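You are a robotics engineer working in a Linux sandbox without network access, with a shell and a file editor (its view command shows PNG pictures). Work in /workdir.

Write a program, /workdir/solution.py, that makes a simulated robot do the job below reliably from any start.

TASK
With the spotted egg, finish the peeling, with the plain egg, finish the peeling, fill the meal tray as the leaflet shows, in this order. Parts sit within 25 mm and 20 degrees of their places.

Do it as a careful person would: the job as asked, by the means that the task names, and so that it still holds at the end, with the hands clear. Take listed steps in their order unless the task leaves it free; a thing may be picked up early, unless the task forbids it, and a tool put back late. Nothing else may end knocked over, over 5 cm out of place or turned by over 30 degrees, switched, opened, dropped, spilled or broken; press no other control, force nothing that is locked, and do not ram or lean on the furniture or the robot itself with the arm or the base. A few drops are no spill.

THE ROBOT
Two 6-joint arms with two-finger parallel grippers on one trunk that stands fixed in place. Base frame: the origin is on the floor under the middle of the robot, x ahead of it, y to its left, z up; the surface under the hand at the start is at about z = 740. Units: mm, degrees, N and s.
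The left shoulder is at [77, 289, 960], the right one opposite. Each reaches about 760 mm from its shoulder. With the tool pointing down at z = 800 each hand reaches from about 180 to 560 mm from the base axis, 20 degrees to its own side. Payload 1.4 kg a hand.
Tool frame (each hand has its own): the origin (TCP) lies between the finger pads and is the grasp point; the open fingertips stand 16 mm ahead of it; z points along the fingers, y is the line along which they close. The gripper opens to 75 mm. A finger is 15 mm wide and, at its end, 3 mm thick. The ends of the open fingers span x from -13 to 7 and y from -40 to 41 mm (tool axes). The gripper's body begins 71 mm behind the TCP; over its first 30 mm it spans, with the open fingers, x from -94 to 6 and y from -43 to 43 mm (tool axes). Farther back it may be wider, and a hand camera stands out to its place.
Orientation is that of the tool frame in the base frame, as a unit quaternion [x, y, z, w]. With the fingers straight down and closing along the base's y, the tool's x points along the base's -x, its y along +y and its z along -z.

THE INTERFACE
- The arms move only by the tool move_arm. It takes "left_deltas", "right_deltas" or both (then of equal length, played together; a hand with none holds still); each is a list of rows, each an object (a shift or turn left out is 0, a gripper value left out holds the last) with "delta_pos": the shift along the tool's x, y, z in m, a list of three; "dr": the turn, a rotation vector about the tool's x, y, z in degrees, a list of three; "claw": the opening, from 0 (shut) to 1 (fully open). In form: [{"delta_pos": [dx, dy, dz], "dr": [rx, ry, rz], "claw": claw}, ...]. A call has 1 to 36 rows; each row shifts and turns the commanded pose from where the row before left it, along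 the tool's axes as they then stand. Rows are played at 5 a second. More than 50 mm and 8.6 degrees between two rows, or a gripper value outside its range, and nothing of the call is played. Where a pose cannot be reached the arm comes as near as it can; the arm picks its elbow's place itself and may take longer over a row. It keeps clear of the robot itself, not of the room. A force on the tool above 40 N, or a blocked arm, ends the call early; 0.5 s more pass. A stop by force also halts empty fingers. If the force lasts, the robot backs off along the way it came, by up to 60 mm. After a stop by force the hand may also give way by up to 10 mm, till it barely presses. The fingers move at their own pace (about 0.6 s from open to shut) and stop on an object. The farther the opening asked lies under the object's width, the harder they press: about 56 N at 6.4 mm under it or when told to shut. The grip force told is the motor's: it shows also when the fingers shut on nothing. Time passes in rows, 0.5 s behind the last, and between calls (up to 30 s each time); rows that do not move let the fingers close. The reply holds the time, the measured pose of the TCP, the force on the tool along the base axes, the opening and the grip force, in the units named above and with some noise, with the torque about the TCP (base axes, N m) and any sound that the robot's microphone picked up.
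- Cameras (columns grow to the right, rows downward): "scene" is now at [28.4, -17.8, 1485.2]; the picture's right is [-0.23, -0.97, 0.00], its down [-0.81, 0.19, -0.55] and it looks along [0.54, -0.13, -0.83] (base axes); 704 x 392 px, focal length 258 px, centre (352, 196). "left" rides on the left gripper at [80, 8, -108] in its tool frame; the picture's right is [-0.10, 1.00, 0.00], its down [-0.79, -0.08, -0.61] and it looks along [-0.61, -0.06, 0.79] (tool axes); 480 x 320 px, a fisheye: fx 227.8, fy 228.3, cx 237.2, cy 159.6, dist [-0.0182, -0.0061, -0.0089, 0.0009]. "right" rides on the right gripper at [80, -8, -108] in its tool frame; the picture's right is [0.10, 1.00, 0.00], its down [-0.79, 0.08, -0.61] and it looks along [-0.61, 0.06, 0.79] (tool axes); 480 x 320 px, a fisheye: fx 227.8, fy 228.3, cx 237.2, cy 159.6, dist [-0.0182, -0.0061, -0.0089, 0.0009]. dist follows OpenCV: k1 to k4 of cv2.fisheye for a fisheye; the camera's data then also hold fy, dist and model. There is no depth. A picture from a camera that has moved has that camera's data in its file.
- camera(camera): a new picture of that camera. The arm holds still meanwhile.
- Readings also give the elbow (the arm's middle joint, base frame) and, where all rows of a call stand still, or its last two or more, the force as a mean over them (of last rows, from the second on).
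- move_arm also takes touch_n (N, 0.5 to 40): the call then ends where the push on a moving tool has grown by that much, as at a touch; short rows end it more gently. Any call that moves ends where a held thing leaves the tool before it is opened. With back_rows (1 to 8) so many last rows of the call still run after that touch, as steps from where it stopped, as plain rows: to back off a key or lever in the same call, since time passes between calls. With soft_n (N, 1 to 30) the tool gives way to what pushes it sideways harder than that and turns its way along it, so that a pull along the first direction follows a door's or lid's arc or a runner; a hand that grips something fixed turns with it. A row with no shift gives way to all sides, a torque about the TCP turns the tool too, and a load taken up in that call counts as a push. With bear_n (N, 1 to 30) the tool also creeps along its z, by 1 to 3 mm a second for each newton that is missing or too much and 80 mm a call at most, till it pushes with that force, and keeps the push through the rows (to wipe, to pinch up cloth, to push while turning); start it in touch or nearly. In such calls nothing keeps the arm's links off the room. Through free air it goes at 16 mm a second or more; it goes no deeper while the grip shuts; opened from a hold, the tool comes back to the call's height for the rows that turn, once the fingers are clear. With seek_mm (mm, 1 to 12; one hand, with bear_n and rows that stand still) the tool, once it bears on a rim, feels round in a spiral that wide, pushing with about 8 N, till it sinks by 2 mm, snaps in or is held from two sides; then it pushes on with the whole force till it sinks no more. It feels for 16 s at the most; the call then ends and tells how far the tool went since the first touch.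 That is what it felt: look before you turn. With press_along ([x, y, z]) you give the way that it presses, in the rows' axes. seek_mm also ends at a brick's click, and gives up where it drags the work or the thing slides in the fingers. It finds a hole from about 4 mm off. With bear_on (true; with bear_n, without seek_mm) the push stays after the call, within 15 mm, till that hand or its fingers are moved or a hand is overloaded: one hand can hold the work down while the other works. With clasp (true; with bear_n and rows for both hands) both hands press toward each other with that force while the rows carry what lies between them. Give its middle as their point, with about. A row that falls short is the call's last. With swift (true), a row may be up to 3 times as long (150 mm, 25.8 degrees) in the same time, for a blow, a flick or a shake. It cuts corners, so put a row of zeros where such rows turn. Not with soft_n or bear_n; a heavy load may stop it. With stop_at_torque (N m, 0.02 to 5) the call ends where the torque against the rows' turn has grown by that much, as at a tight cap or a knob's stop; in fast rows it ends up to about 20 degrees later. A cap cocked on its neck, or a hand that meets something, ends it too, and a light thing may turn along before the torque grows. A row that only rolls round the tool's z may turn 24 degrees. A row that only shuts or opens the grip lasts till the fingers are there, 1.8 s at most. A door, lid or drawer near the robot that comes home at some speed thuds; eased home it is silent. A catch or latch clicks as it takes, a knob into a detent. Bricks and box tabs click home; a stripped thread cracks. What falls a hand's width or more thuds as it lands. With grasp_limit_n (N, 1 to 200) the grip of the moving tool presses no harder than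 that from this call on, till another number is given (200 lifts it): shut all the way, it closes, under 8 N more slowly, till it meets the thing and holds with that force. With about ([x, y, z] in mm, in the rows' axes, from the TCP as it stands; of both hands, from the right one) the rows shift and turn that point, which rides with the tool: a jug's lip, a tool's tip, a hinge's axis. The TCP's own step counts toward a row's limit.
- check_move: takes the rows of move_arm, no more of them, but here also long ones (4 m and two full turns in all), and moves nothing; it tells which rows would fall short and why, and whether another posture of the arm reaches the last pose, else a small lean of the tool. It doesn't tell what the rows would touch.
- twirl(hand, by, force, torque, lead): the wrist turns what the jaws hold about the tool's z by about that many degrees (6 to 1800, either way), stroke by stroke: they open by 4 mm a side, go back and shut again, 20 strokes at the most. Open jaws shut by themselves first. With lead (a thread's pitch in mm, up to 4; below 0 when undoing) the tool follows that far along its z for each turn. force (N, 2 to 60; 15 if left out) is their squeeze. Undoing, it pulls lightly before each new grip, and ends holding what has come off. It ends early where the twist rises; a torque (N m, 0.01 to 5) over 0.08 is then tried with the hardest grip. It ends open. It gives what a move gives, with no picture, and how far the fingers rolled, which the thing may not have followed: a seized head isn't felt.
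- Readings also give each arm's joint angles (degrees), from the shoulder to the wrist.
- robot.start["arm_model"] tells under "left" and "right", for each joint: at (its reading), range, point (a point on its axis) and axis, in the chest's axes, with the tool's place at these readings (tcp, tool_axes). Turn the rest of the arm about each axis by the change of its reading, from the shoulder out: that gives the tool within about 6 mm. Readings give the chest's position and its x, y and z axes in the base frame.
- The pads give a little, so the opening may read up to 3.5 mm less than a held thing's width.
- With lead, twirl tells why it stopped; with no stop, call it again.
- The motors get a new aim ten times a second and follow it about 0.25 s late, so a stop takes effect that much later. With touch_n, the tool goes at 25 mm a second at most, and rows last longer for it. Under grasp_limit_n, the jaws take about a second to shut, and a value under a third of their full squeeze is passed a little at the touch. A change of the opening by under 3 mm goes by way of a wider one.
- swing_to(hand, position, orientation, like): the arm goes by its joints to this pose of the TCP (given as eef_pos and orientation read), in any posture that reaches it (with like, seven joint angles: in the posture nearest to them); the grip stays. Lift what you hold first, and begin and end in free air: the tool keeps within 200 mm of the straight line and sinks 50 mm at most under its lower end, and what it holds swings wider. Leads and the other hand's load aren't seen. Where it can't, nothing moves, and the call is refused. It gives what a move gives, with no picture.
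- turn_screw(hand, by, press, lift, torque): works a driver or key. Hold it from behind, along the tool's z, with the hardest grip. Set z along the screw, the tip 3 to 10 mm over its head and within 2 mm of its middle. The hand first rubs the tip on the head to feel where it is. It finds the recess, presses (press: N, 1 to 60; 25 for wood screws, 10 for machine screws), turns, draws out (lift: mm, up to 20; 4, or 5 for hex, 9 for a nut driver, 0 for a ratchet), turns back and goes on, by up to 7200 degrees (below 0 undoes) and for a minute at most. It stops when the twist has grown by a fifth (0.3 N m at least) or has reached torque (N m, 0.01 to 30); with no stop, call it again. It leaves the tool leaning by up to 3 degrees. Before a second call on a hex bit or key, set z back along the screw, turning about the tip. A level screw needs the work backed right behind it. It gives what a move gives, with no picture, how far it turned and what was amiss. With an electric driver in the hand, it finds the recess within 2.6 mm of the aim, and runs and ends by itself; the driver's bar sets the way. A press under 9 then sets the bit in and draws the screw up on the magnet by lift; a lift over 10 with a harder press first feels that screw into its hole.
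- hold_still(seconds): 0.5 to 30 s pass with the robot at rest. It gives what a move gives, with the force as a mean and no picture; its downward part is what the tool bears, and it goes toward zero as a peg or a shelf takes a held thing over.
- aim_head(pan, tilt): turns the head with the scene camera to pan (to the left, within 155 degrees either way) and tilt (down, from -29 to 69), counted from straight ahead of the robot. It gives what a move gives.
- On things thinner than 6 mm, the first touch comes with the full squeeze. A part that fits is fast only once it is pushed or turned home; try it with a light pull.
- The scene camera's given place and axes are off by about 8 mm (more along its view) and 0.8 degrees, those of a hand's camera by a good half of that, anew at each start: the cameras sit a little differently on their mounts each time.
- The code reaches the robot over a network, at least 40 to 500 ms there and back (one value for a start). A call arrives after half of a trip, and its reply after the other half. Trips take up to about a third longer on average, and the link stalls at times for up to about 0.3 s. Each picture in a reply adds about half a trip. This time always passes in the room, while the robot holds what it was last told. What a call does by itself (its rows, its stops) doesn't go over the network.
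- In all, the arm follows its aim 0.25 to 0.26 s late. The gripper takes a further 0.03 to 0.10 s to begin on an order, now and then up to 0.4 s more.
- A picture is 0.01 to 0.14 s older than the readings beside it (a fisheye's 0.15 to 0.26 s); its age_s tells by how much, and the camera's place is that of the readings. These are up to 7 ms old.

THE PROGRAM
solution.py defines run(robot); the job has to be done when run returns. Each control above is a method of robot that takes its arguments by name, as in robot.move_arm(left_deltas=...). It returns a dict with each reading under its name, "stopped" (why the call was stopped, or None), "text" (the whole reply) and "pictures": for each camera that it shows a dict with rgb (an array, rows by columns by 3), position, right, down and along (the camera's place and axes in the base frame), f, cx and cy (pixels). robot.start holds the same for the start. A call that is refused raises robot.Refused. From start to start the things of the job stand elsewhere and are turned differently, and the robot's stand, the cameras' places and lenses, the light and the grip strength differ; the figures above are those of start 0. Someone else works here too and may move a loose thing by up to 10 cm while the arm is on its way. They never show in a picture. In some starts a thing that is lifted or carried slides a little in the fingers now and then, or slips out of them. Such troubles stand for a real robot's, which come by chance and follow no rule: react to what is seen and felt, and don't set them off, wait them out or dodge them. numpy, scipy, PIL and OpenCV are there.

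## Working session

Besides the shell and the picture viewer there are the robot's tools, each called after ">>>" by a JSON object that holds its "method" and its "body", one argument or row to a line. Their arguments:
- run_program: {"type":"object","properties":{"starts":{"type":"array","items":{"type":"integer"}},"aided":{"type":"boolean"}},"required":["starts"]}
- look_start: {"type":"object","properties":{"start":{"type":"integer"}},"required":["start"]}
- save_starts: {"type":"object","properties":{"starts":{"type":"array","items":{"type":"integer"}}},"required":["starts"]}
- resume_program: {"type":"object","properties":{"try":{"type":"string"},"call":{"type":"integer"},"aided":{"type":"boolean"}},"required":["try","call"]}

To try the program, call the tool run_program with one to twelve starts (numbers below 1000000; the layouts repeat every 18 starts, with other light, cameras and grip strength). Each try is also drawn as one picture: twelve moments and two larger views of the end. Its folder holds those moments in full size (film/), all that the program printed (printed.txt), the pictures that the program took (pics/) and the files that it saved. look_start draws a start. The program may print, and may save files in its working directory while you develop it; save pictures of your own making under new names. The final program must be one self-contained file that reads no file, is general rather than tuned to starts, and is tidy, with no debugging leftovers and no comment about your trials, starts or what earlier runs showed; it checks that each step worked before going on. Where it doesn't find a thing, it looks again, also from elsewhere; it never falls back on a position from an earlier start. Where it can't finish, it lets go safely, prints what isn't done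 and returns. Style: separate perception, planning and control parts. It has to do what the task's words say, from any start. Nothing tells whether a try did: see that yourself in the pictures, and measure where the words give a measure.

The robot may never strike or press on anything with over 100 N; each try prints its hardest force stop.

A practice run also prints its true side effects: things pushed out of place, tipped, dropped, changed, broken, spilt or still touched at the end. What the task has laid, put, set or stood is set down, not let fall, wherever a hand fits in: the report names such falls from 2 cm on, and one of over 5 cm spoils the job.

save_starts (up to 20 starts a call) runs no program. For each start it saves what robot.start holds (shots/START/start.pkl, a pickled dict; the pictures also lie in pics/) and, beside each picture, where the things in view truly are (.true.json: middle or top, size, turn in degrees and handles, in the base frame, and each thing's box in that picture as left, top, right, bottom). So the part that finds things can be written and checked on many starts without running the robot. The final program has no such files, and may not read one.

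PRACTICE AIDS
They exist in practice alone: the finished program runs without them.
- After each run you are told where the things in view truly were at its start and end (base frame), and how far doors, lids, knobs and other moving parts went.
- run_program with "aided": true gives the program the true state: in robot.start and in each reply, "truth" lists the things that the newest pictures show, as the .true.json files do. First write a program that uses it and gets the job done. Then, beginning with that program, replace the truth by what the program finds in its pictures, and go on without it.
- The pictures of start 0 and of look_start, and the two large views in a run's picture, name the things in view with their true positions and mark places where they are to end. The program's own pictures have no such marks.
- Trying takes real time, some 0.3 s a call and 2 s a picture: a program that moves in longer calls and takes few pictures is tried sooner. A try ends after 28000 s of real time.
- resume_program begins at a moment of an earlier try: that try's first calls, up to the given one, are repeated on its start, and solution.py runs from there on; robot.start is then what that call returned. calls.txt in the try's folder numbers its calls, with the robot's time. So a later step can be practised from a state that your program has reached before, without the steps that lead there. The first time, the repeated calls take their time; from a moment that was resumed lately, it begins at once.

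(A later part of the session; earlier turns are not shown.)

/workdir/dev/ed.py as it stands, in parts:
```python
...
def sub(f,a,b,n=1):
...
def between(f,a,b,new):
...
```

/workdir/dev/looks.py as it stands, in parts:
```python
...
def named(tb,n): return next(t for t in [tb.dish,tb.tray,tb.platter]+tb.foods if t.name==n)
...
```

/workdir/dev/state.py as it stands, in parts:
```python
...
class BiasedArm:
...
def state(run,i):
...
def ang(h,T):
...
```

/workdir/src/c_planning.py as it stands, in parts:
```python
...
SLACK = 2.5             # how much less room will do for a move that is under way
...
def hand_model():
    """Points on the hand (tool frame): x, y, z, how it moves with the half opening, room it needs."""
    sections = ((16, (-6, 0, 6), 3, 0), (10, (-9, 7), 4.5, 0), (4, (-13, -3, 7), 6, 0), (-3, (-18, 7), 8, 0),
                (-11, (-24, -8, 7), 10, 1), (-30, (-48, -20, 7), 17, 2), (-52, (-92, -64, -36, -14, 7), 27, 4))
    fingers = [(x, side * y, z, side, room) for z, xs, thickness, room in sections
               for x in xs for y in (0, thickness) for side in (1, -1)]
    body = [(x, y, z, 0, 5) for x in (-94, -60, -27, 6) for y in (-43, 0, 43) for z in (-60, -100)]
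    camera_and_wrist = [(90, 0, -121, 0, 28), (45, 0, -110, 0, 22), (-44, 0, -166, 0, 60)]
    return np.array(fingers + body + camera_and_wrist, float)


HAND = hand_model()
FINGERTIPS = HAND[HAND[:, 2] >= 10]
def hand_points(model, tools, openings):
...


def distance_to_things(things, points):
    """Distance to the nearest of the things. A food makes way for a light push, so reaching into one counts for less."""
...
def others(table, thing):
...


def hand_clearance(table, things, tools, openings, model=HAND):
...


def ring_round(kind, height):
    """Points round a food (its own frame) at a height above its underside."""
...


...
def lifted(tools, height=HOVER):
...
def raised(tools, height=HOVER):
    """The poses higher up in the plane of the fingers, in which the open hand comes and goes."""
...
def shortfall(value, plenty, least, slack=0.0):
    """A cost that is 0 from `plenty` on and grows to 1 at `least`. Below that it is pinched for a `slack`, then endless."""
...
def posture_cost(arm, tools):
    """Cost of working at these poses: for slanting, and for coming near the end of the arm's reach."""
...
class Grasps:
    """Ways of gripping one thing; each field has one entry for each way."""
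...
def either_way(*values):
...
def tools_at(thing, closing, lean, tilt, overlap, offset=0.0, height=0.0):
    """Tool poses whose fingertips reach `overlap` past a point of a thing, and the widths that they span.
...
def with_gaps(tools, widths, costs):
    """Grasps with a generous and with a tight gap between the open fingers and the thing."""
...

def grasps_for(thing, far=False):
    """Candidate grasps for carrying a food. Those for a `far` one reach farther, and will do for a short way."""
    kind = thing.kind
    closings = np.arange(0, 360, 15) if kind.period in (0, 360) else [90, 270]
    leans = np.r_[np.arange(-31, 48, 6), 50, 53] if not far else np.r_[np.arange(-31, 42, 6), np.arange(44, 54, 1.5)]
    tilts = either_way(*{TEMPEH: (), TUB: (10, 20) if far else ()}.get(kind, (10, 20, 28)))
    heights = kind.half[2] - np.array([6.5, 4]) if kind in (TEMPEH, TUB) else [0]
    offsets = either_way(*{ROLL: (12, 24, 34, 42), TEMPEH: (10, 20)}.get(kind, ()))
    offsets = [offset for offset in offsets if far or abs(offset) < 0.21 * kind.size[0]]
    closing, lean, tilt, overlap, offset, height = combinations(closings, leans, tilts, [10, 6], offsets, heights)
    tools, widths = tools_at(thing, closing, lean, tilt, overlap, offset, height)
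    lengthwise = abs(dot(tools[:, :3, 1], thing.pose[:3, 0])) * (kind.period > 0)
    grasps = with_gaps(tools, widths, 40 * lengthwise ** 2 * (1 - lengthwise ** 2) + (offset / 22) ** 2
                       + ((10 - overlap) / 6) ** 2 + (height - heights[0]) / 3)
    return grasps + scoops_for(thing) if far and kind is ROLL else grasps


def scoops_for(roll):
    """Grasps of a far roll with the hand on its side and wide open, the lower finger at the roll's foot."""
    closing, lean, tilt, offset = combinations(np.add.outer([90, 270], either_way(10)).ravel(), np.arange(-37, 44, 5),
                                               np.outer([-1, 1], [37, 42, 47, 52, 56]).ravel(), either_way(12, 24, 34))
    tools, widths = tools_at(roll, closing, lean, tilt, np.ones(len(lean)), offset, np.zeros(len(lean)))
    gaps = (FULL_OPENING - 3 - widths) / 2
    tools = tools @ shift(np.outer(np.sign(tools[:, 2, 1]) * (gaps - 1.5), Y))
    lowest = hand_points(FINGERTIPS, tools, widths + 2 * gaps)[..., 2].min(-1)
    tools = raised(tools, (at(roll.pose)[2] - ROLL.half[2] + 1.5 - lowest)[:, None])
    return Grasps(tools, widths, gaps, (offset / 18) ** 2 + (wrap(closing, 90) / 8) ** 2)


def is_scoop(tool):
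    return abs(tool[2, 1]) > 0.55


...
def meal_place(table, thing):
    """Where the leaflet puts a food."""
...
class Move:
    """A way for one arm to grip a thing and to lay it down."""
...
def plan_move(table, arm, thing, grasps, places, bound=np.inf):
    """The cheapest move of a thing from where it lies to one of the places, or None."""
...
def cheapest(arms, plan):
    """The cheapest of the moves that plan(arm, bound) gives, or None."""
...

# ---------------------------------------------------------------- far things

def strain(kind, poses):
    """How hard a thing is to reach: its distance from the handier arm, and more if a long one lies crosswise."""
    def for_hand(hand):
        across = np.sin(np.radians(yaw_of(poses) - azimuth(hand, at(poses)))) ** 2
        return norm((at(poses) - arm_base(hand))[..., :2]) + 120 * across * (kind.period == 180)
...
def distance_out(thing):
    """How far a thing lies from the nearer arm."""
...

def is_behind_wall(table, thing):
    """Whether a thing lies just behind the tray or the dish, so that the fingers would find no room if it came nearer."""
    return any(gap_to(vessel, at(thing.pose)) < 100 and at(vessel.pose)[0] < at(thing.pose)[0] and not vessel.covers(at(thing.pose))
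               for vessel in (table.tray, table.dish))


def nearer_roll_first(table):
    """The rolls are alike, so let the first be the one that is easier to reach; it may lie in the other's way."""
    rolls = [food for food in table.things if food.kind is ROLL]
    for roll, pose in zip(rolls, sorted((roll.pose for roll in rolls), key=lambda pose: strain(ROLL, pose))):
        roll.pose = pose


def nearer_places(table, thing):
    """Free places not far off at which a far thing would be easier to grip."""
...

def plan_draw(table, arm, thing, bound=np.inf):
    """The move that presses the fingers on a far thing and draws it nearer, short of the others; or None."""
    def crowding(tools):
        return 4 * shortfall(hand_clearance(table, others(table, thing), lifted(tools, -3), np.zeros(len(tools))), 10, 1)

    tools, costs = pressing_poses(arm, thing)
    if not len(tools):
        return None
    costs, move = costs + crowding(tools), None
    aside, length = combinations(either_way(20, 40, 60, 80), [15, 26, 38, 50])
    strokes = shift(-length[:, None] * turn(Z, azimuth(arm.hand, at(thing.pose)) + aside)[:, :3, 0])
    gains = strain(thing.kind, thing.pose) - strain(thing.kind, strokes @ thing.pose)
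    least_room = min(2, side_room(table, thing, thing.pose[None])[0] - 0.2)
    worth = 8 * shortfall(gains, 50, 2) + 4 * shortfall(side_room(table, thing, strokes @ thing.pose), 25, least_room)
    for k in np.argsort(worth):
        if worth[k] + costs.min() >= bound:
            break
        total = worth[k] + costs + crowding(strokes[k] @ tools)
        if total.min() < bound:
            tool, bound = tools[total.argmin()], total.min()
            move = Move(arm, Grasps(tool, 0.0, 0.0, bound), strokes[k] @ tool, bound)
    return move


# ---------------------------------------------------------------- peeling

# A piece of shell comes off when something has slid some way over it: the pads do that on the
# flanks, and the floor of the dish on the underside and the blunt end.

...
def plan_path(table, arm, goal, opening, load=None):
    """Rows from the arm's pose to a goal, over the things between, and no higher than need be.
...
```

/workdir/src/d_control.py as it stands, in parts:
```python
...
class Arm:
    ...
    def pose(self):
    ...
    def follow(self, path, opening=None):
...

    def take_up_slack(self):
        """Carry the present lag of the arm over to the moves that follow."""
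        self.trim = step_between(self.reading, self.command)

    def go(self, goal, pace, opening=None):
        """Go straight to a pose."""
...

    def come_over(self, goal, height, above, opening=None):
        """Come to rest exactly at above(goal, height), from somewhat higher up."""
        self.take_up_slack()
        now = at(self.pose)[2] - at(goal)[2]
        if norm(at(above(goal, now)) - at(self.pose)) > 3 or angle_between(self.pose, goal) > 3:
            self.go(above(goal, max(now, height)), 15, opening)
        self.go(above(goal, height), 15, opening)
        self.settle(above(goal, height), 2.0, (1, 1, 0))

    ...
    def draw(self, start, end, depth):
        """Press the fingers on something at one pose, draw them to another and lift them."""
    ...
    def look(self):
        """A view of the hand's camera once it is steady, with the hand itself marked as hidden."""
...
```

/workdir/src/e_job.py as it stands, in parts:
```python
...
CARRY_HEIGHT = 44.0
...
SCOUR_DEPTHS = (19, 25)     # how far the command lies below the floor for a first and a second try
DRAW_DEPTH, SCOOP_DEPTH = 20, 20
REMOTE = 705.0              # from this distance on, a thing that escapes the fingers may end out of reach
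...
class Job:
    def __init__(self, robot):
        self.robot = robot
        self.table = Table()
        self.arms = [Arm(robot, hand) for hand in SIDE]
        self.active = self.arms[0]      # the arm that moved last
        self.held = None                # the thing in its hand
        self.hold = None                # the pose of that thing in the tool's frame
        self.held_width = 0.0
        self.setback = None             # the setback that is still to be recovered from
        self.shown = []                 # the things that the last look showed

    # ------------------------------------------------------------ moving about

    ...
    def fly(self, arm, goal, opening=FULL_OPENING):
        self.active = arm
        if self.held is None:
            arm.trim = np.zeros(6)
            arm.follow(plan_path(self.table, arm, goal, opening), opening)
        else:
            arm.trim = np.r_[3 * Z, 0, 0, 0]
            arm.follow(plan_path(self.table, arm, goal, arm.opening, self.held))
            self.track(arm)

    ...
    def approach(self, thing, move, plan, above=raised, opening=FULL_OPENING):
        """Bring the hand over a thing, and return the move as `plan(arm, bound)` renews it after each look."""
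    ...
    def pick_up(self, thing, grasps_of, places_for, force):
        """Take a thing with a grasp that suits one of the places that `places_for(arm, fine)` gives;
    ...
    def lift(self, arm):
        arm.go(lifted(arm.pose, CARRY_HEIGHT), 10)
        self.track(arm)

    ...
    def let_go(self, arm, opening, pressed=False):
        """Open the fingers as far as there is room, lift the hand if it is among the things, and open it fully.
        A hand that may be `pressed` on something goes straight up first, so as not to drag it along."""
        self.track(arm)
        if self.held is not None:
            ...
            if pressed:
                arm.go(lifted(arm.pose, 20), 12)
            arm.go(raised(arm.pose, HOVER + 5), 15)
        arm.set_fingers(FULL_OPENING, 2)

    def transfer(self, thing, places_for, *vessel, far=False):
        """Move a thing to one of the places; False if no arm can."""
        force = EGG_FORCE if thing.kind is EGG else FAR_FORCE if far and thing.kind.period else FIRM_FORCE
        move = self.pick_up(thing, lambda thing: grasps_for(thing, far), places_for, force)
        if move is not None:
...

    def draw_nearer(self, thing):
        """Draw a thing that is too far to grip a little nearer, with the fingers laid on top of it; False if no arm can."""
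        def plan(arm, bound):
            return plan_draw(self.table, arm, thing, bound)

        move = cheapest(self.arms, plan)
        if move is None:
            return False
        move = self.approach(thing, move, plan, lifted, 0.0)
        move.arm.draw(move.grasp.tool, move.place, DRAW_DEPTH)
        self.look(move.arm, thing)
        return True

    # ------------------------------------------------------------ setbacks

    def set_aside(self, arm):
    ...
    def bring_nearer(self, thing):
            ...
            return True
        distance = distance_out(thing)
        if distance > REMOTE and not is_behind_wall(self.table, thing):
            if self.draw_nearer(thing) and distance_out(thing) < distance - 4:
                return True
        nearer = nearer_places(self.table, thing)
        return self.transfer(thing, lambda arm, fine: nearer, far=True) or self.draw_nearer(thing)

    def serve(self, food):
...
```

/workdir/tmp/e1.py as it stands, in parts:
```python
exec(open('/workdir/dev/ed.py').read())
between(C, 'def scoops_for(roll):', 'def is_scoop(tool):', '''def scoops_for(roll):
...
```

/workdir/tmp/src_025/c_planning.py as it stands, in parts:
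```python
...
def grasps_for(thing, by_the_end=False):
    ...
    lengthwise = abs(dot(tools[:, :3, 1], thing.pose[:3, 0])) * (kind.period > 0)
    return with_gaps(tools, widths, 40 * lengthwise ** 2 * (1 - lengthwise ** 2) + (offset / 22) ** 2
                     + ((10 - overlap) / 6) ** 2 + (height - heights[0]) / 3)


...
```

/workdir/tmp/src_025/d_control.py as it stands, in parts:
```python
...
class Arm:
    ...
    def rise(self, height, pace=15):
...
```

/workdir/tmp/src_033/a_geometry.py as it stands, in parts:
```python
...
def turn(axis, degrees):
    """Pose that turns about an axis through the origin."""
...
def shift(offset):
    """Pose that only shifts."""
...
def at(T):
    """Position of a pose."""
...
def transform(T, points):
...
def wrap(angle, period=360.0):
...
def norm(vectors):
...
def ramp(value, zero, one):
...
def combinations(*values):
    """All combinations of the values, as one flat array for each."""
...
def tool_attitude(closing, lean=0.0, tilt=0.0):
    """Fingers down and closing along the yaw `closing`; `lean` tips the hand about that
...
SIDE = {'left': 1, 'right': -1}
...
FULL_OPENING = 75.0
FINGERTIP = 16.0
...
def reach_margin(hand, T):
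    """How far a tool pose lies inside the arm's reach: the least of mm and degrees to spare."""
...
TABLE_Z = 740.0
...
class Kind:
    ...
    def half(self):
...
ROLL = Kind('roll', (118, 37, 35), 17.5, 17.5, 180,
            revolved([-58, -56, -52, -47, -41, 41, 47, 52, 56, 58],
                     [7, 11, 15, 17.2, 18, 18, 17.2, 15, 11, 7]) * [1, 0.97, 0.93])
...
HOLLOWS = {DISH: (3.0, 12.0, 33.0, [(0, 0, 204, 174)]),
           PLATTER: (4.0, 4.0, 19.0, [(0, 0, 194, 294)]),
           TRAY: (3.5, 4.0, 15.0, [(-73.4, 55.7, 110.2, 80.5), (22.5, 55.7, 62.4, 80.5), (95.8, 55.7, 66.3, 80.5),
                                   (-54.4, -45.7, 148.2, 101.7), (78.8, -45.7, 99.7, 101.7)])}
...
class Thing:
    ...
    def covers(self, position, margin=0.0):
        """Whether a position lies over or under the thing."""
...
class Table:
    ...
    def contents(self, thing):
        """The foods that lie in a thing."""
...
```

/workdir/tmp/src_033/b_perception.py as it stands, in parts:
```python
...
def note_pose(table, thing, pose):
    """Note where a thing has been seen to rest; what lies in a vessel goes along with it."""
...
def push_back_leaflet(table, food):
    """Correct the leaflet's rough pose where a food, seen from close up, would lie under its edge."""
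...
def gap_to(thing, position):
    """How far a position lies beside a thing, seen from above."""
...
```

```bash
cd /workdir; grep -n "^def \|^class " src/b_perception.py; sed -n '/^def note_pose/,$p' src/b_perception.py
```

```text
13:def camera_pose(picture):
20:def sample(image, pixels):
25:class View:
129:def silhouette(view, points, spacing=3.0):
139:def along_loop(corners, spacing):
150:def image_normals(view, points, directions, inside):
159:def find_steps(image, seen, pixels, normals, reach, least, either_way=False):
176:def tray_seams():
187:def seams_in_view(view, pose):
194:def in_sight(view, pixels, normals):
198:def outline_of(view, kind, pose):
208:def outline_edges(view, kind, pose, reach):
227:def inner_edges(view, kind, pose, reach):
247:class Fit:
253:def fit_outline(view, kind, guess, spread, reaches, scale=1.0):
276:def seam_strength(view, pose, offsets=np.zeros((1, 3))):
284:def fit_tray(view, guess, spread):
300:def footprint(view, body, grid):
309:def correlate(image, template):
313:def behind_leaflet(view, leaflet, points):
322:def search(view, kind, middle, reach, leaflet=None, most=4):
350:def tray_direction(view, pose):
363:def leaflet_points(across, up):
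370:def find_leaflet(view):
394:def egg_pixels(view, poses):
400:def egg_matches(view, poses, offsets):
414:def fit_egg(view, egg, position, height_doubt):
440:def egg_match(view, pose):
444:def spottiness(view, pose):
455:def note_litter(view, table):
468:def litter_at(table, points, radius):
481:def mount_error(view, tool):
508:def hide_hand(view, tool, opening):
519:def share_in_view(view, table, thing):
524:def is_plausible(view, kind, fit, trust=0.0):
536:def turned_like(pose, kind, earlier):
542:def fit_close_up(view, table, thing, guess, doubt):
555:def find_close_up(view, table, thing, doubt, reach):
584:def levelling_step(table, thing, pose, tool):
591:def note_pose(table, thing, pose):
599:def steadied(view, egg, fit):
607:def push_back_leaflet(table, food):
614:def fit_held(view, thing, tool):
622:def hide_food(view, food):
629:def gap_to(thing, position):
635:def without_neighbours(view, table, thing):
644:def without_rims(view, table, kind, position):
663:def is_telling(thing, fit, tool):
671:def inspect(view, table, tool, doubt, wanted=(), held=None):
702:def tell_eggs_apart(view, table):
709:def colour_misfit(view, kind, pose):
716:def find_alike(view, table, things, ruled_out):
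740:def survey(view, table, wanted, ruled_out=()):
def note_pose(table, thing, pose):
    """Note where a thing has been seen to rest; what lies in a vessel goes along with it."""
    before, inside, position = thing.pose, table.contents(thing), table.at_rest(thing.kind, at(pose))
    thing.pose = shift(position) @ attitude(pose) if thing.kind is EGG else level(position, yaw_of(pose))
    for food in inside:
        food.pose = thing.pose @ inverse(before) @ food.pose


def steadied(view, egg, fit):
    """The pose of an egg's fit; if the egg lies as before, with its attitude averaged over the views of it."""
    unmoved = norm(at(fit.pose) - at(egg.pose)) < 14 and angle_between(fit.pose, egg.pose) < 35
    weight = (fit.visible * unit(at(view.pose) - at(fit.pose))[2]) ** 2
    egg.certainty = weight + unmoved * min(egg.certainty, 1.0)
    return nudged(fit.pose, (1 - weight / egg.certainty) * step_between(attitude(fit.pose), attitude(egg.pose)))


def push_back_leaflet(table, food):
    """Correct the leaflet's rough pose where a food, seen from close up, would lie under its edge."""
    if table.leaflet is not None:
        local = transform(inverse(table.leaflet) @ food.pose, food.kind.outline)
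        table.leaflet = table.leaflet @ shift(np.max(local[abs(local[:, 1]) < LEAFLET_WIDTH / 2 - 30, 0] + 8, initial=0).clip(max=25) * X)


def fit_held(view, thing, tool):
    """Pose of a thing between the fingers, where it may have slid or swung; None if it can't be made out."""
    view = view.moved(inverse(tool))
    swing = 12 if thing.kind.period else 3
    fit = fit_outline(view, thing.kind, inverse(tool) @ thing.pose, (1.0, 0.7, 4, 3, swing, 4), FOOD_REACHES, thing.scale)
    return tool @ fit.pose if is_plausible(view, thing.kind, fit) else None


def hide_food(view, food):
    size = 2 * food.kind.half
    body = food.kind.outline if food.kind is not TUB else np.vstack(
        [rounded_rectangle(*size[:2], food.kind.corner, z) for z in (-size[2] / 2, size[2] / 2)])
    view.hide(transform(food.pose, body))


def gap_to(thing, position):
    """How far a position lies beside a thing, seen from above."""
    local = transform(inverse(levelled(thing.pose)), position[None])[0] * [1, 1, 0]
    return prism_distance(local, (*thing.kind.half[:2], 500), thing.kind.corner)


def without_neighbours(view, table, thing):
    """The view with the other foods round a thing marked as hidden."""
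    view = copy(view)
    for other in table.foods:
        if other is not thing and other.pose is not None and norm(at(other.pose) - at(thing.pose)) < 2 * SEARCH_REACH:
            hide_food(view, other)
    return view


def without_rims(view, table, kind, position):
    """The view with what the tray and the platter cover before a food that lies in or behind them marked as hidden."""
    view = copy(view)
    for vessel in (table.tray, table.platter):
        if kind in HOLLOWS or vessel.pose is None or gap_to(vessel, position) > 70:
            continue
        columns, rows = np.meshgrid(*(np.arange(0, n, 2) for n in view.seen.shape[::-1]))
        rim = view.on_plane(np.stack([columns, rows], -1), TABLE_Z + vessel.kind.size[2])
        before = dot(rim - position, unit((at(view.pose) - position) * [1, 1, 0])) > 12
        covered = before & (norm(rim - position) < 100)
        local = transform(inverse(vessel.pose), rim[covered])
        if vessel.covers(position):
            covered[covered] = hollow_distance(vessel.kind, local) > -1
        else:
            covered[covered] = prism_distance(local, vessel.kind.half, vessel.kind.corner) < 1
        view.seen = view.seen & (cv2.resize(covered.astype(np.uint8), view.seen.shape[::-1]) == 0)
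    return view


def is_telling(thing, fit, tool):
    """Whether a fit that wasn't asked for is better than what is known: a vessel's must be
    sure, and a distant food's only tells that it has moved."""
    if thing.kind in HOLLOWS:
        return fit.agreeing > 0.78 and fit.visible > 0.35
    return gap_to(thing, at(tool)) < 80 or norm(at(fit.pose) - at(thing.pose)) > 18


def inspect(view, table, tool, doubt, wanted=(), held=None):
    """Update the things near the hand from a picture of its camera, searching widely for the wanted ones.
    Returns the things shown and the error found in the tool's height and tilt."""
    def near(things, limit):
        close = [thing for thing in things if thing.pose is not None and thing is not held
                 and (thing in wanted or gap_to(thing, at(tool)) < limit)]
        return sorted(close, key=lambda thing: (thing not in wanted, gap_to(thing, at(tool))))

    shown, corrected, gauge = [], tool, None
    for thing in near(table.vessels, 110) + near(table.foods, 140):
        alone = without_neighbours(view, table, thing)
        if thing not in wanted and share_in_view(alone, table, thing) < (0.35 if thing.kind in HOLLOWS else 0.62):
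            continue
        gauged = gauge is not None and gap_to(gauge, at(thing.pose)) < 45
        fit = find_close_up(alone, table, thing, (0.3, 0.3) if gauged else doubt, SEARCH_REACH if thing in wanted else 40)
        if fit is None or thing not in wanted and not is_telling(thing, fit, tool):
            continue
        if gauge is None or thing in wanted[:1] and not gauged:
            change = nudged(corrected, levelling_step(table, thing, fit.pose, corrected)) @ inverse(corrected)
            view, fit.pose, corrected, gauge = view.moved(change), change @ fit.pose, change @ corrected, thing
        note_pose(table, thing, steadied(view, thing, fit) if thing.kind is EGG else fit.pose)
        if thing.kind not in HOLLOWS:
            push_back_leaflet(table, thing)
        shown.append(thing)
    if all(egg in shown for egg in table.eggs):
        tell_eggs_apart(view, table)
    if table.dish in shown:
        note_litter(view, table)
    return shown, step_between(tool, corrected)


def tell_eggs_apart(view, table):
    """Give the eggs, both in view, each other's pose if the plain one has the more spots."""
    spotted, plain = table.eggs
    if spottiness(view, plain.pose) > spottiness(view, spotted.pose) + 0.025:
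        spotted.pose, plain.pose = plain.pose, spotted.pose


def colour_misfit(view, kind, pose):
    """How far the colour at a pose lies from that of the kind, for the kinds that are all orange."""
    typical = {EGG: -0.48, TEMPEH: -0.63, TANGERINE: -0.9}
    pixels = view.project(transform(pose, 0.5 * kind.outline))
    return abs(np.median(sample(view.blue, pixels)) - typical[kind]) if kind in typical else 0.0


def find_alike(view, table, things, ruled_out):
    """Rough poses for things of one colour anywhere on the table, as far as they can be seen."""
    middle, reach = WORK_AREA.mean(0), np.ptp(WORK_AREA, axis=0) / 2
    places, costs = [], {}
    for kind in dict.fromkeys(thing.kind for thing in things):
        for score, pose in search(view, kind, np.r_[middle, TABLE_Z + kind.half[2]], reach, table.leaflet, len(things) + 2):
            position = view.on_plane(view.project(at(pose)), table.at_rest(kind, at(pose))[2])
            fit = fit_outline(view, kind, shift(position) @ attitude(pose), (8, 8, 0.1, 0.1, 0.1, 8), (4, 2.5, 2))
            if score + fit.agreeing < 0.9 or any(norm(position - other) < 36 for other in ruled_out):
                continue
            place = next((k for k, other in enumerate(places) if norm(other - position) < 36), len(places))
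            if place == len(places):
                places.append(position)
            costs[kind, place] = (colour_misfit(view, kind, fit.pose) - score - 0.5 * fit.agreeing, fit.pose)
    matrix = np.full((len(things), len(places) + len(things)), 0.5)
    for row, thing in enumerate(things):
        expected = table.dish.pose if thing.pose is None and thing.kind is EGG else thing.pose
        for place, position in enumerate(places):
            strayed = 0.5 if expected is None else ramp(norm((position - at(expected))[:2]), 0, 200)
            matrix[row, place] = costs.get((thing.kind, place), [9])[0] + 0.8 * strayed
    return {things[row]: costs[things[row].kind, place][1]
            for row, place in zip(*linear_sum_assignment(matrix)) if place < len(places)}


def survey(view, table, wanted, ruled_out=()):
    """Find the wanted things in a wide view of the table, though not at the positions ruled out,
    and return those that it shows. A pose known from close up is kept unless the thing has clearly moved."""
    if table.leaflet is None:
        table.leaflet = find_leaflet(view)
    shown = []
    for group in ([table.dish], [table.tray], [table.platter], *([food for food in table.foods if food.kind in kinds]
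                  for kinds in ((ROLL,), (TUB,), (EGG, TEMPEH, TANGERINE)))):
        poses = find_alike(view, table, group, ruled_out) if set(group) & set(wanted) else {}
        for thing in (thing for thing in poses if thing in wanted):
            shown.append(thing)
            pose = tray_direction(view, poses[thing]) if thing.pose is None and thing.kind is TRAY else poses[thing]
            if thing.pose is None or norm((at(pose) - at(thing.pose))[:2]) > 35:
                note_pose(table, thing, turned_like(pose, thing.kind, thing.pose))
    return shown
```

```bash
cd /workdir; cat > tmp/e2.py <<'EOF'
exec(open('/workdir/dev/ed.py').read())
sub(C, """                (-11, (-24, -8, 7), 10, 1), (-30, (-48, -20, 7), 17, 2), (-52, (-92, -64, -36, -14, 7), 27, 4))
""", """                (-11, (-24, -8, 7), 10, 1), (-20, (-35, 7), 13, 1), (-30, (-48, -20, 7), 17, 2),
                (-41, (-70, -32, 7), 22, 2), (-52, (-92, -64, -36, -14, 7), 27, 4))
""")
sub(C, '''def grasps_for(thing, far=False):''', '''def grasps_for(thing, far=False):''')
sub(C, """    grasps = with_gaps(tools, widths, 40 * lengthwise ** 2 * (1 - lengthwise ** 2) + (offset / 22) ** 2
                       + ((10 - overlap) / 6) ** 2 + (height - heights[0]) / 3)
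    return grasps + scoops_for(thing) if far and kind is ROLL else grasps
""", """    return with_gaps(tools, widths, 40 * lengthwise ** 2 * (1 - lengthwise ** 2) + (offset / 22) ** 2
                     + ((10 - overlap) / 6) ** 2 + (height - heights[0]) / 3)
""")
between(C, 'def scoops_for(roll):', 'def is_scoop(tool):', '''def scoops_for(table, roll):
    """Grasps of a far roll with the hand on its side and wide open, the lower finger at the roll's foot.
    That finger must get down to the floor, so it needs room over any rim before the roll."""
    closing, lean, tilt, offset = combinations(np.add.outer([90, 270], either_way(10)).ravel(), np.arange(-37, 44, 5),
                                               np.outer([-1, 1], [37, 42, 47, 52, 56]).ravel(), either_way(12, 24))
    tools, widths = tools_at(roll, closing, lean, tilt, np.ones(len(lean)), offset, np.zeros(len(lean)))
    gaps = (FULL_OPENING - 3 - widths) / 2
    tools = tools @ shift(np.outer(np.sign(tools[:, 2, 1]) * (gaps - 1.5), Y))
    lowest = hand_points(FINGERTIPS, tools, widths + 2 * gaps)[..., 2].min(-1)
    tools = raised(tools, (at(roll.pose)[2] - ROLL.half[2] + 1.5 - lowest)[:, None])
    scoops = Grasps(tools, widths, gaps, (offset / 12) ** 2 + (wrap(closing, 90) / 6) ** 2 + ramp(abs(tilt), 42, 56))
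    scoops = scoops[np.maximum(*(reach_margin(hand, tools) for hand in SIDE)) > -10]
    rims = [vessel for vessel in table.vessels if not vessel.covers(at(roll.pose))]
    room = distance_to_things(rims, hand_points(HAND, scoops.tool, scoops.width + 2 * scoops.gap)).min(-1)
    return replace(scoops, cost=scoops.cost + 4 * shortfall(room, 14, 6, SLACK))


def far_grasps(table, thing):
    grasps = grasps_for(thing, far=True)
    return grasps + scoops_for(table, thing) if thing.kind is ROLL else grasps


''')
between(C, 'def is_behind_wall(table, thing):', 'def nearer_roll_first', '''def wall_before(table, thing):
    """The tray or the dish if a thing lies just behind it, where the fingers find little room; else None."""
    return next((vessel for vessel in (table.tray, table.dish)
                 if 0 < gap_to(vessel, at(thing.pose)) < 100 and at(vessel.pose)[0] < at(thing.pose)[0]), None)


''')
sub(C, """

# ---------------------------------------------------------------- peeling
""", '''

def plan_tug(table, arm, vessel, bound=np.inf):
    """The move that dips the shut fingers into a vessel and draws it nearer by its wall; or None."""
    ahead, aside, closing, lean = combinations(np.arange(10, 140, 5), either_way(12, 24), [45, 90, 135], [0, 12, 24])
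    tips = np.c_[at(vessel.pose)[0] - ahead, at(vessel.pose)[1] + aside, np.full(len(ahead), TABLE_Z + 12)]
    tools, shut = shift(tips) @ tool_attitude(closing, lean) @ shift(-FINGERTIP * Z), np.zeros(len(ahead))
    steps = np.arange(6, 22, 2)
    touching = np.array([hand_clearance(table, [vessel], shift(-step * X) @ tools, shut) < 0 for step in steps])
    costs = (4 * shortfall(hand_clearance(table, table.things, tools, shut), 8, 4, SLACK) + posture_cost(arm, tools)
             + (aside / 15) ** 2 + 3 * ramp(ahead, 80, 0) + np.where(touching.any(0), 0, np.inf))
    best = costs.argmin()
    around = [thing for thing in others(table, vessel) if thing not in table.contents(vessel)]
    rim = transform(shift(-TUG * X) @ vessel.pose, ring_round(vessel.kind, vessel.kind.half[2]))
    if costs[best] >= bound or distance_to_things(around, rim).min() < -1:
        return None
    end = shift(-(steps[touching[:, best].argmax()] + TUG) * X) @ tools[best]
    return Move(arm, Grasps(tools[best], 0.0, 0.0, costs[best]), end, costs[best])


# ---------------------------------------------------------------- peeling
''')
sub(C, """# ---------------------------------------------------------------- far things

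""", """# ---------------------------------------------------------------- far things

TUG = 30.0      # how far a vessel may be drawn to make room behind it


""")
sub(D, """    def take_up_slack(self):""", '''    def fly(self, path, sag, opening=None):
        """Follow a long path. The command begins as far above it as the arm now hangs, and ends `sag` above it."""
        lag = max(at(self.command)[2] - at(self.reading)[2] - sag, 0)
        self.trim = np.r_[sag * Z, 0, 0, 0]
        self.follow(lifted(path, np.linspace(lag, 0, len(path))[:, None]), opening)

    def take_up_slack(self):''')
sub(D, """    def come_over(self, goal, height, above, opening=None):""", '''    def rise(self, height):
        """Lift the hand straight up by about a height, however far it hangs behind."""
        goal = lifted(self.pose, height)
        self.go(goal, 10)
        short = at(goal)[2] - at(self.pose)[2]
        if short > 12:
            self.go(lifted(goal, short), 10)

    def come_over(self, goal, height, above, opening=None):''')
sub(E, """        if self.held is None:
            arm.trim = np.zeros(6)
            arm.follow(plan_path(self.table, arm, goal, opening), opening)
        else:
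            arm.trim = np.r_[3 * Z, 0, 0, 0]
            arm.follow(plan_path(self.table, arm, goal, arm.opening, self.held))
""", """        if self.held is None:
            arm.fly(plan_path(self.table, arm, goal, opening), 0, opening)
        else:
            arm.fly(plan_path(self.table, arm, goal, arm.opening, self.held), 4)
""")
sub(E, "        arm.go(lifted(arm.pose, CARRY_HEIGHT), 10)\n", "        arm.rise(CARRY_HEIGHT)\n")
sub(E, "                arm.go(lifted(arm.pose, 20), 12)\n", "                arm.rise(15)\n")
sub(E, "DRAW_DEPTH, SCOOP_DEPTH = 20, 20", "DRAW_DEPTH, SCOOP_DEPTH = 20, 30")
sub(E, "        move = self.pick_up(thing, lambda thing: grasps_for(thing, far), places_for, force)", "        move = self.pick_up(thing, partial(far_grasps, self.table) if far else grasps_for, places_for, force)")
between(E, "    def draw_nearer(self, thing):", "    # ------------------------------------------------------------ setbacks", '''    def draw_nearer(self, thing):
        """Draw a thing a little nearer with the shut fingers, laid on top of a food or dipped into a vessel;
        False if no arm can. No vessel is drawn twice."""
        is_vessel = thing.kind in HOLLOWS
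        plan = partial(plan_tug if is_vessel else plan_draw, self.table, thing)
        move = None if thing in self.drawn else cheapest(self.arms, plan)
        if move is None:
            return False
        move = self.approach(thing, move, plan, lifted, 0.0)
        self.drawn += [thing] * is_vessel
        move.arm.draw(move.grasp.tool, move.place, 0 if is_vessel else DRAW_DEPTH)
        self.look(move.arm, thing)
        return True

''')
sub(C, "def plan_tug(table, arm, vessel, bound=np.inf):", "def plan_tug(table, vessel, arm, bound):")
sub(C, "def plan_draw(table, arm, thing, bound=np.inf):", "def plan_draw(table, thing, arm, bound):")
sub(E, """        self.shown = []                 # the things that the last look showed
""", """        self.shown = []                 # the things that the last look showed
        self.drawn = []                 # the vessels that have been drawn nearer
""")
sub(E, """        distance = distance_out(thing)
        if distance > REMOTE and not is_behind_wall(self.table, thing):
            if self.draw_nearer(thing) and distance_out(thing) < distance - 4:
                return True
        nearer = nearer_places(self.table, thing)
        return self.transfer(thing, lambda arm, fine: nearer, far=True) or self.draw_nearer(thing)
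""", """        distance, wall = distance_out(thing), wall_before(self.table, thing)
        if distance > REMOTE and wall is None and self.draw_nearer(thing) and distance_out(thing) < distance - 4:
            return True
        nearer = nearer_places(self.table, thing)
        return (self.transfer(thing, lambda arm, fine: nearer, far=True)
                or wall is not None and self.draw_nearer(wall) or self.draw_nearer(thing))
""")
EOF
python tmp/e2.py; sed -n 1,25p src/a_geometry.py; grep -n "plan_draw\|is_behind_wall\|grasps_for(.*True" -r dev tmp/*.py | cut -c1-150
```

```text
"""Peel two eggs in their dish, then fill the meal tray as its leaflet shows.

Units are mm, degrees, N and s. A pose is a 4 x 4 matrix in the base frame;
most functions also take stacks of poses.
"""
from contextlib import suppress
from copy import copy
from dataclasses import dataclass, replace
from functools import cached_property

import cv2
import numpy as np
from scipy.ndimage import map_coordinates
from scipy.optimize import least_squares, linear_sum_assignment
from scipy.spatial.transform import Rotation

# ======================================================================
# Geometry
# ======================================================================

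X, Y, Z = np.eye(3)


def turn(axis, degrees):
    """Pose that turns about an axis through the origin."""
dev/serveplan.py:18:                m=cheapest(ARMS,lambda a,b:plan_draw(tb,a,f,b))
dev/serveplan.py:21:            m=cheapest(ARMS,lambda a,b:plan_draw(tb,a,f,b))
dev/drawplan.py:9:            t=time.process_time(); m=cheapest(ARMS,lambda a,b:plan_draw(tb,a,f,b))
tmp/e2.py:31:    grasps = grasps_for(thing, far=True)
tmp/e2.py:36:between(C, 'def is_behind_wall(table, thing):', 'def nearer_roll_first', '''def wall_before(table, thing):
tmp/e2.py:111:        plan = partial(plan_tug if is_vessel else plan_draw, self.table, thing)
tmp/e2.py:123:sub(C, "def plan_draw(table, arm, thing, bound=np.inf):", "def plan_draw(table, thing, arm, bound):")
tmp/e2.py:129:        if distance > REMOTE and not is_behind_wall(self.table, thing):
tmp/sol_old.py:1538:def plan_draw(table, arm, thing, bound=np.inf):
tmp/sol_old.py:2210:            return plan_draw(self.table, arm, thing, bound)
tmp/t1.py:10:    a=cheapest(ARMS,lambda a,b:plan_move(tb,a,r,grasps_for(r,True),nearer_places(tb,r),b))
tmp/t1.py:11:    m=cheapest(ARMS,lambda a,b:plan_draw(tb,a,r,b))
tmp/t4.py:5:    g=grasps_for(r,True); pc=posture_cost(arm,g.tool); g=g[pc<PINCHED]; pc=pc[pc<PINCHED]
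tmp/t8.py:9:    n=nearer_places(tb,r); g=grasps_for(r,True); t=time.time()
tmp/t9.py:9:            n=nearer_places(tb,f); g=grasps_for(f,True)
tmp/t9.py:10:            m=cheapest(arms,lambda a,bd: plan_move(tb,a,f,g,n,bd)); d=cheapest(arms,lambda a,bd: plan_draw(tb,a,f,bd))
```

```bash
cd /workdir; sed -i 's/^from functools import cached_property/from functools import cached_property, partial/' src/a_geometry.py; sed -i 's/plan_draw(tb,a,f,b/plan_draw(tb,f,a,b/; s/grasps_for(f,True)/far_grasps(tb,f)/' dev/serveplan.py dev/drawplan.py tmp/t9.py; cat dev/serveplan.py; ./build.sh dev/trace.py dev/rollonly.py; cat > tmp/t8.py <<'EOF'
exec(open('/workdir/dev/plan.py').read()); _t=table_of
exec(open('/workdir/dev/state.py').read())
def trial(s,dx,dy,dyaw,b):
    tb=_t(s); nearer_roll_first(tb); r=named(tb,'second roll'); f=named(tb,'first roll'); f.pose=meal_place(tb,f)
    for e in tb.eggs: e.pose=meal_place(tb,e)
    r.pose=shift([dx,dy,0])@r.pose@turn(Z,dyaw); push_back_leaflet(tb,r)
    arms=[BiasedArm(h,b) for h in SIDE]; out=[]
    for k in range(2):
        t=time.time(); n=nearer_places(tb,r); g=far_grasps(tb,r)
        m=cheapest(arms,lambda a,bd: plan_move(tb,a,r,g,n,bd))
        out.append('cpu%.1f '%(time.time()-t)+('None' if m is None else '%.1f %s -> %s'%(m.cost,ang(m.arm.hand,m.grasp.tool),ang(m.arm.hand,m.place))))
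        if m or k: break
        t=time.time(); m=cheapest(arms,partial(plan_tug,tb,wall_before(tb,r)))
        out.append('TUG cpu%.1f '%(time.time()-t)+('None' if m is None else '%.1f %s by %.0f'%(m.cost,ang(m.arm.hand,m.grasp.tool),norm(at(m.place)-at(m.grasp.tool)))))
        note_pose(tb,tb.tray,shift(-27*X)@tb.tray.pose)
    print(s,at(r.pose)[0],b[2:5],' | '.join(out))
if __name__=='__main__':
  for dx in (-42,-30,-18,-8,0,10,20,30):
    for b in (np.zeros(6),np.array([0,0,10,2,-2.3,0])):
        trial(17,dx,0,0,b)
EOF
python tmp/t8.py
```

```text
# serveplan.py starts... : the filling of the tray, planned only
exec(open('/workdir/dev/plan.py').read())
def simulate(tb,foods,out):
    def transfer(f,places_for,tag,end=False):
        m=cheapest(ARMS,lambda a,b:plan_move(tb,a,f,grasps_for(f,end),places_for(a),b))
        if m:
            off=(inverse(f.pose)@m.grasp.tool)[0,3]; note_pose(tb,f,m.place@inverse(m.grasp.tool)@f.pose); out.append('%s%s%.0f%s'%(tag,m.arm.hand[0],m.cost,'@%d%s'%(off,'S'*int(is_scoop(m.grasp.tool))) if end else ''))
        if m and tag: out[-1]+=str(np.r_[at(f.pose)[:2],yaw_of(f.pose)].round().astype(int).tolist())
        return m
    nearer_roll_first(tb)
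    for f in foods:
        out.append('|'+f.name[:4])
        for _ in range(12):
            if transfer(f,lambda a:places_near(tb,f,meal_place(tb,f),a.hand),''): break
            relay=relay_places(tb,ARMS,f,meal_place(tb,f))
            if relay is None: out.append('NORELAY'); break
            if distance_out(f)>705:
                m=cheapest(ARMS,lambda a,b:plan_draw(tb,f,a,b))
                if m: st=at(m.place)-at(m.grasp.tool); f.pose=shift(st*.5)@f.pose; out.append('D%s%.0f(%d)'%(m.arm.hand[0],m.cost,norm(st))); continue
            if transfer(f,lambda a:relay,'R') or transfer(f,lambda a:nearer_places(tb,f),'N',True): continue
            m=cheapest(ARMS,lambda a,b:plan_draw(tb,f,a,b))
            if m is None: out.append('STUCK'); break
            st=at(m.place)-at(m.grasp.tool); c=hand_points(HAND[HAND[:,2]>-20],m.grasp.tool,0.); c=c[f.distance(c).argmin()]; off=transform(inverse(f.pose),c[None])[0,0]*(f.kind.period==180)
            f.pose=shift(st*.5)@f.pose; out.append('D%s%.0f(%d@%d)'%(m.arm.hand[0],m.cost,norm(st),off))
        else: out.append('ENDLESS')
if sys.argv[0].endswith('serveplan.py'):
  for s in map(int,sys.argv[1:]):
    tb=table_of(s); out=[]; t=time.process_time(); simulate(tb,tb.foods,out); print(s,*out,'cpu%.0f'%(time.process_time()-t),flush=True)
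2646 lines
17 666.0 [0. 0. 0.] cpu1.0 None | TUG cpu2.8 2.3 [463, -38, 768](r480 c-78 l0 t0) by 42 | cpu1.4 None
17 666.0 [10.   2.  -2.3] cpu1.3 None | TUG cpu2.1 2.5 [463, -38, 768](r480 c-78 l0 t0) by 42 | cpu0.7 None
17 678.0 [0. 0. 0.] cpu0.8 None | TUG cpu1.7 2.3 [463, -38, 768](r480 c-78 l0 t0) by 42 | cpu0.9 20.2 [681, -47, 779](r670 c69 l23 t-37) -> [592, -347, 775](r534 c16 l24 t-29)
17 678.0 [10.   2.  -2.3] cpu0.7 None | TUG cpu1.7 2.5 [463, -38, 768](r480 c-78 l0 t0) by 42 | cpu0.8 21.8 [681, -47, 779](r670 c69 l23 t-37) -> [591, -350, 775](r533 c36 l24 t-29)
17 690.0 [0. 0. 0.] cpu0.8 None | TUG cpu1.8 2.3 [463, -38, 768](r480 c-78 l0 t0) by 42 | cpu1.1 17.1 [693, -49, 779](r681 c60 l28 t-37) -> [605, -348, 775](r546 c7 l27 t-21)
17 690.0 [10.   2.  -2.3] cpu1.0 None | TUG cpu1.9 2.5 [463, -38, 768](r480 c-78 l0 t0) by 42 | cpu1.0 18.2 [693, -50, 779](r680 c60 l33 t-36) -> [603, -348, 774](r545 c7 l33 t-21)
17 700.0 [0. 0. 0.] cpu0.9 None | TUG cpu1.6 2.3 [463, -38, 768](r480 c-78 l0 t0) by 42 | cpu1.1 15.1 [703, -52, 778](r689 c60 l43 t-37) -> [610, -351, 773](r552 c27 l43 t-28)
17 700.0 [10.   2.  -2.3] cpu0.6 None | TUG cpu1.6 2.5 [463, -38, 768](r480 c-78 l0 t0) by 42 | cpu1.1 15.6 [703, -52, 778](r689 c60 l43 t-37) -> [610, -351, 773](r552 c27 l43 t-28)
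17 708.0 [0. 0. 0.] cpu0.7 None | TUG cpu1.7 2.3 [463, -38, 768](r480 c-78 l0 t0) by 42 | cpu1.7 15.0 [708, -49, 780](r694 c60 l33 t-42) -> [619, -327, 776](r559 c44 l33 t-27)
17 708.0 [10.   2.  -2.3] cpu0.7 None | TUG cpu1.8 2.5 [463, -38, 768](r480 c-78 l0 t0) by 42 | cpu1.8 15.5 [708, -51, 780](r694 c60 l38 t-42) -> [618, -328, 775](r559 c44 l38 t-27)
17 718.0 [0. 0. 0.] cpu1.1 22.5 [717, -63, 780](r698 c72 l43 t-42) -> [590, -357, 775](r532 c37 l44 t-34)
17 718.0 [10.   2.  -2.3] cpu0.9 24.5 [717, -63, 780](r698 c72 l43 t-42) -> [590, -348, 775](r532 c16 l44 t-34)
17 728.0 [0. 0. 0.] cpu0.9 19.3 [728, -52, 780](r713 c61 l43 t-42) -> [612, -351, 775](r554 c27 l43 t-27)
17 728.0 [10.   2.  -2.3] cpu0.8 21.2 [727, -63, 780](r707 c62 l43 t-42) -> [601, -355, 775](r543 c27 l43 t-27)
17 738.0 [0. 0. 0.] cpu1.0 18.2 [735, -51, 781](r719 c61 l43 t-46) -> [620, -327, 776](r560 c44 l43 t-32)
17 738.0 [10.   2.  -2.3] cpu0.8 19.6 [735, -51, 781](r719 c61 l43 t-46) -> [620, -327, 776](r560 c44 l43 t-32)
```

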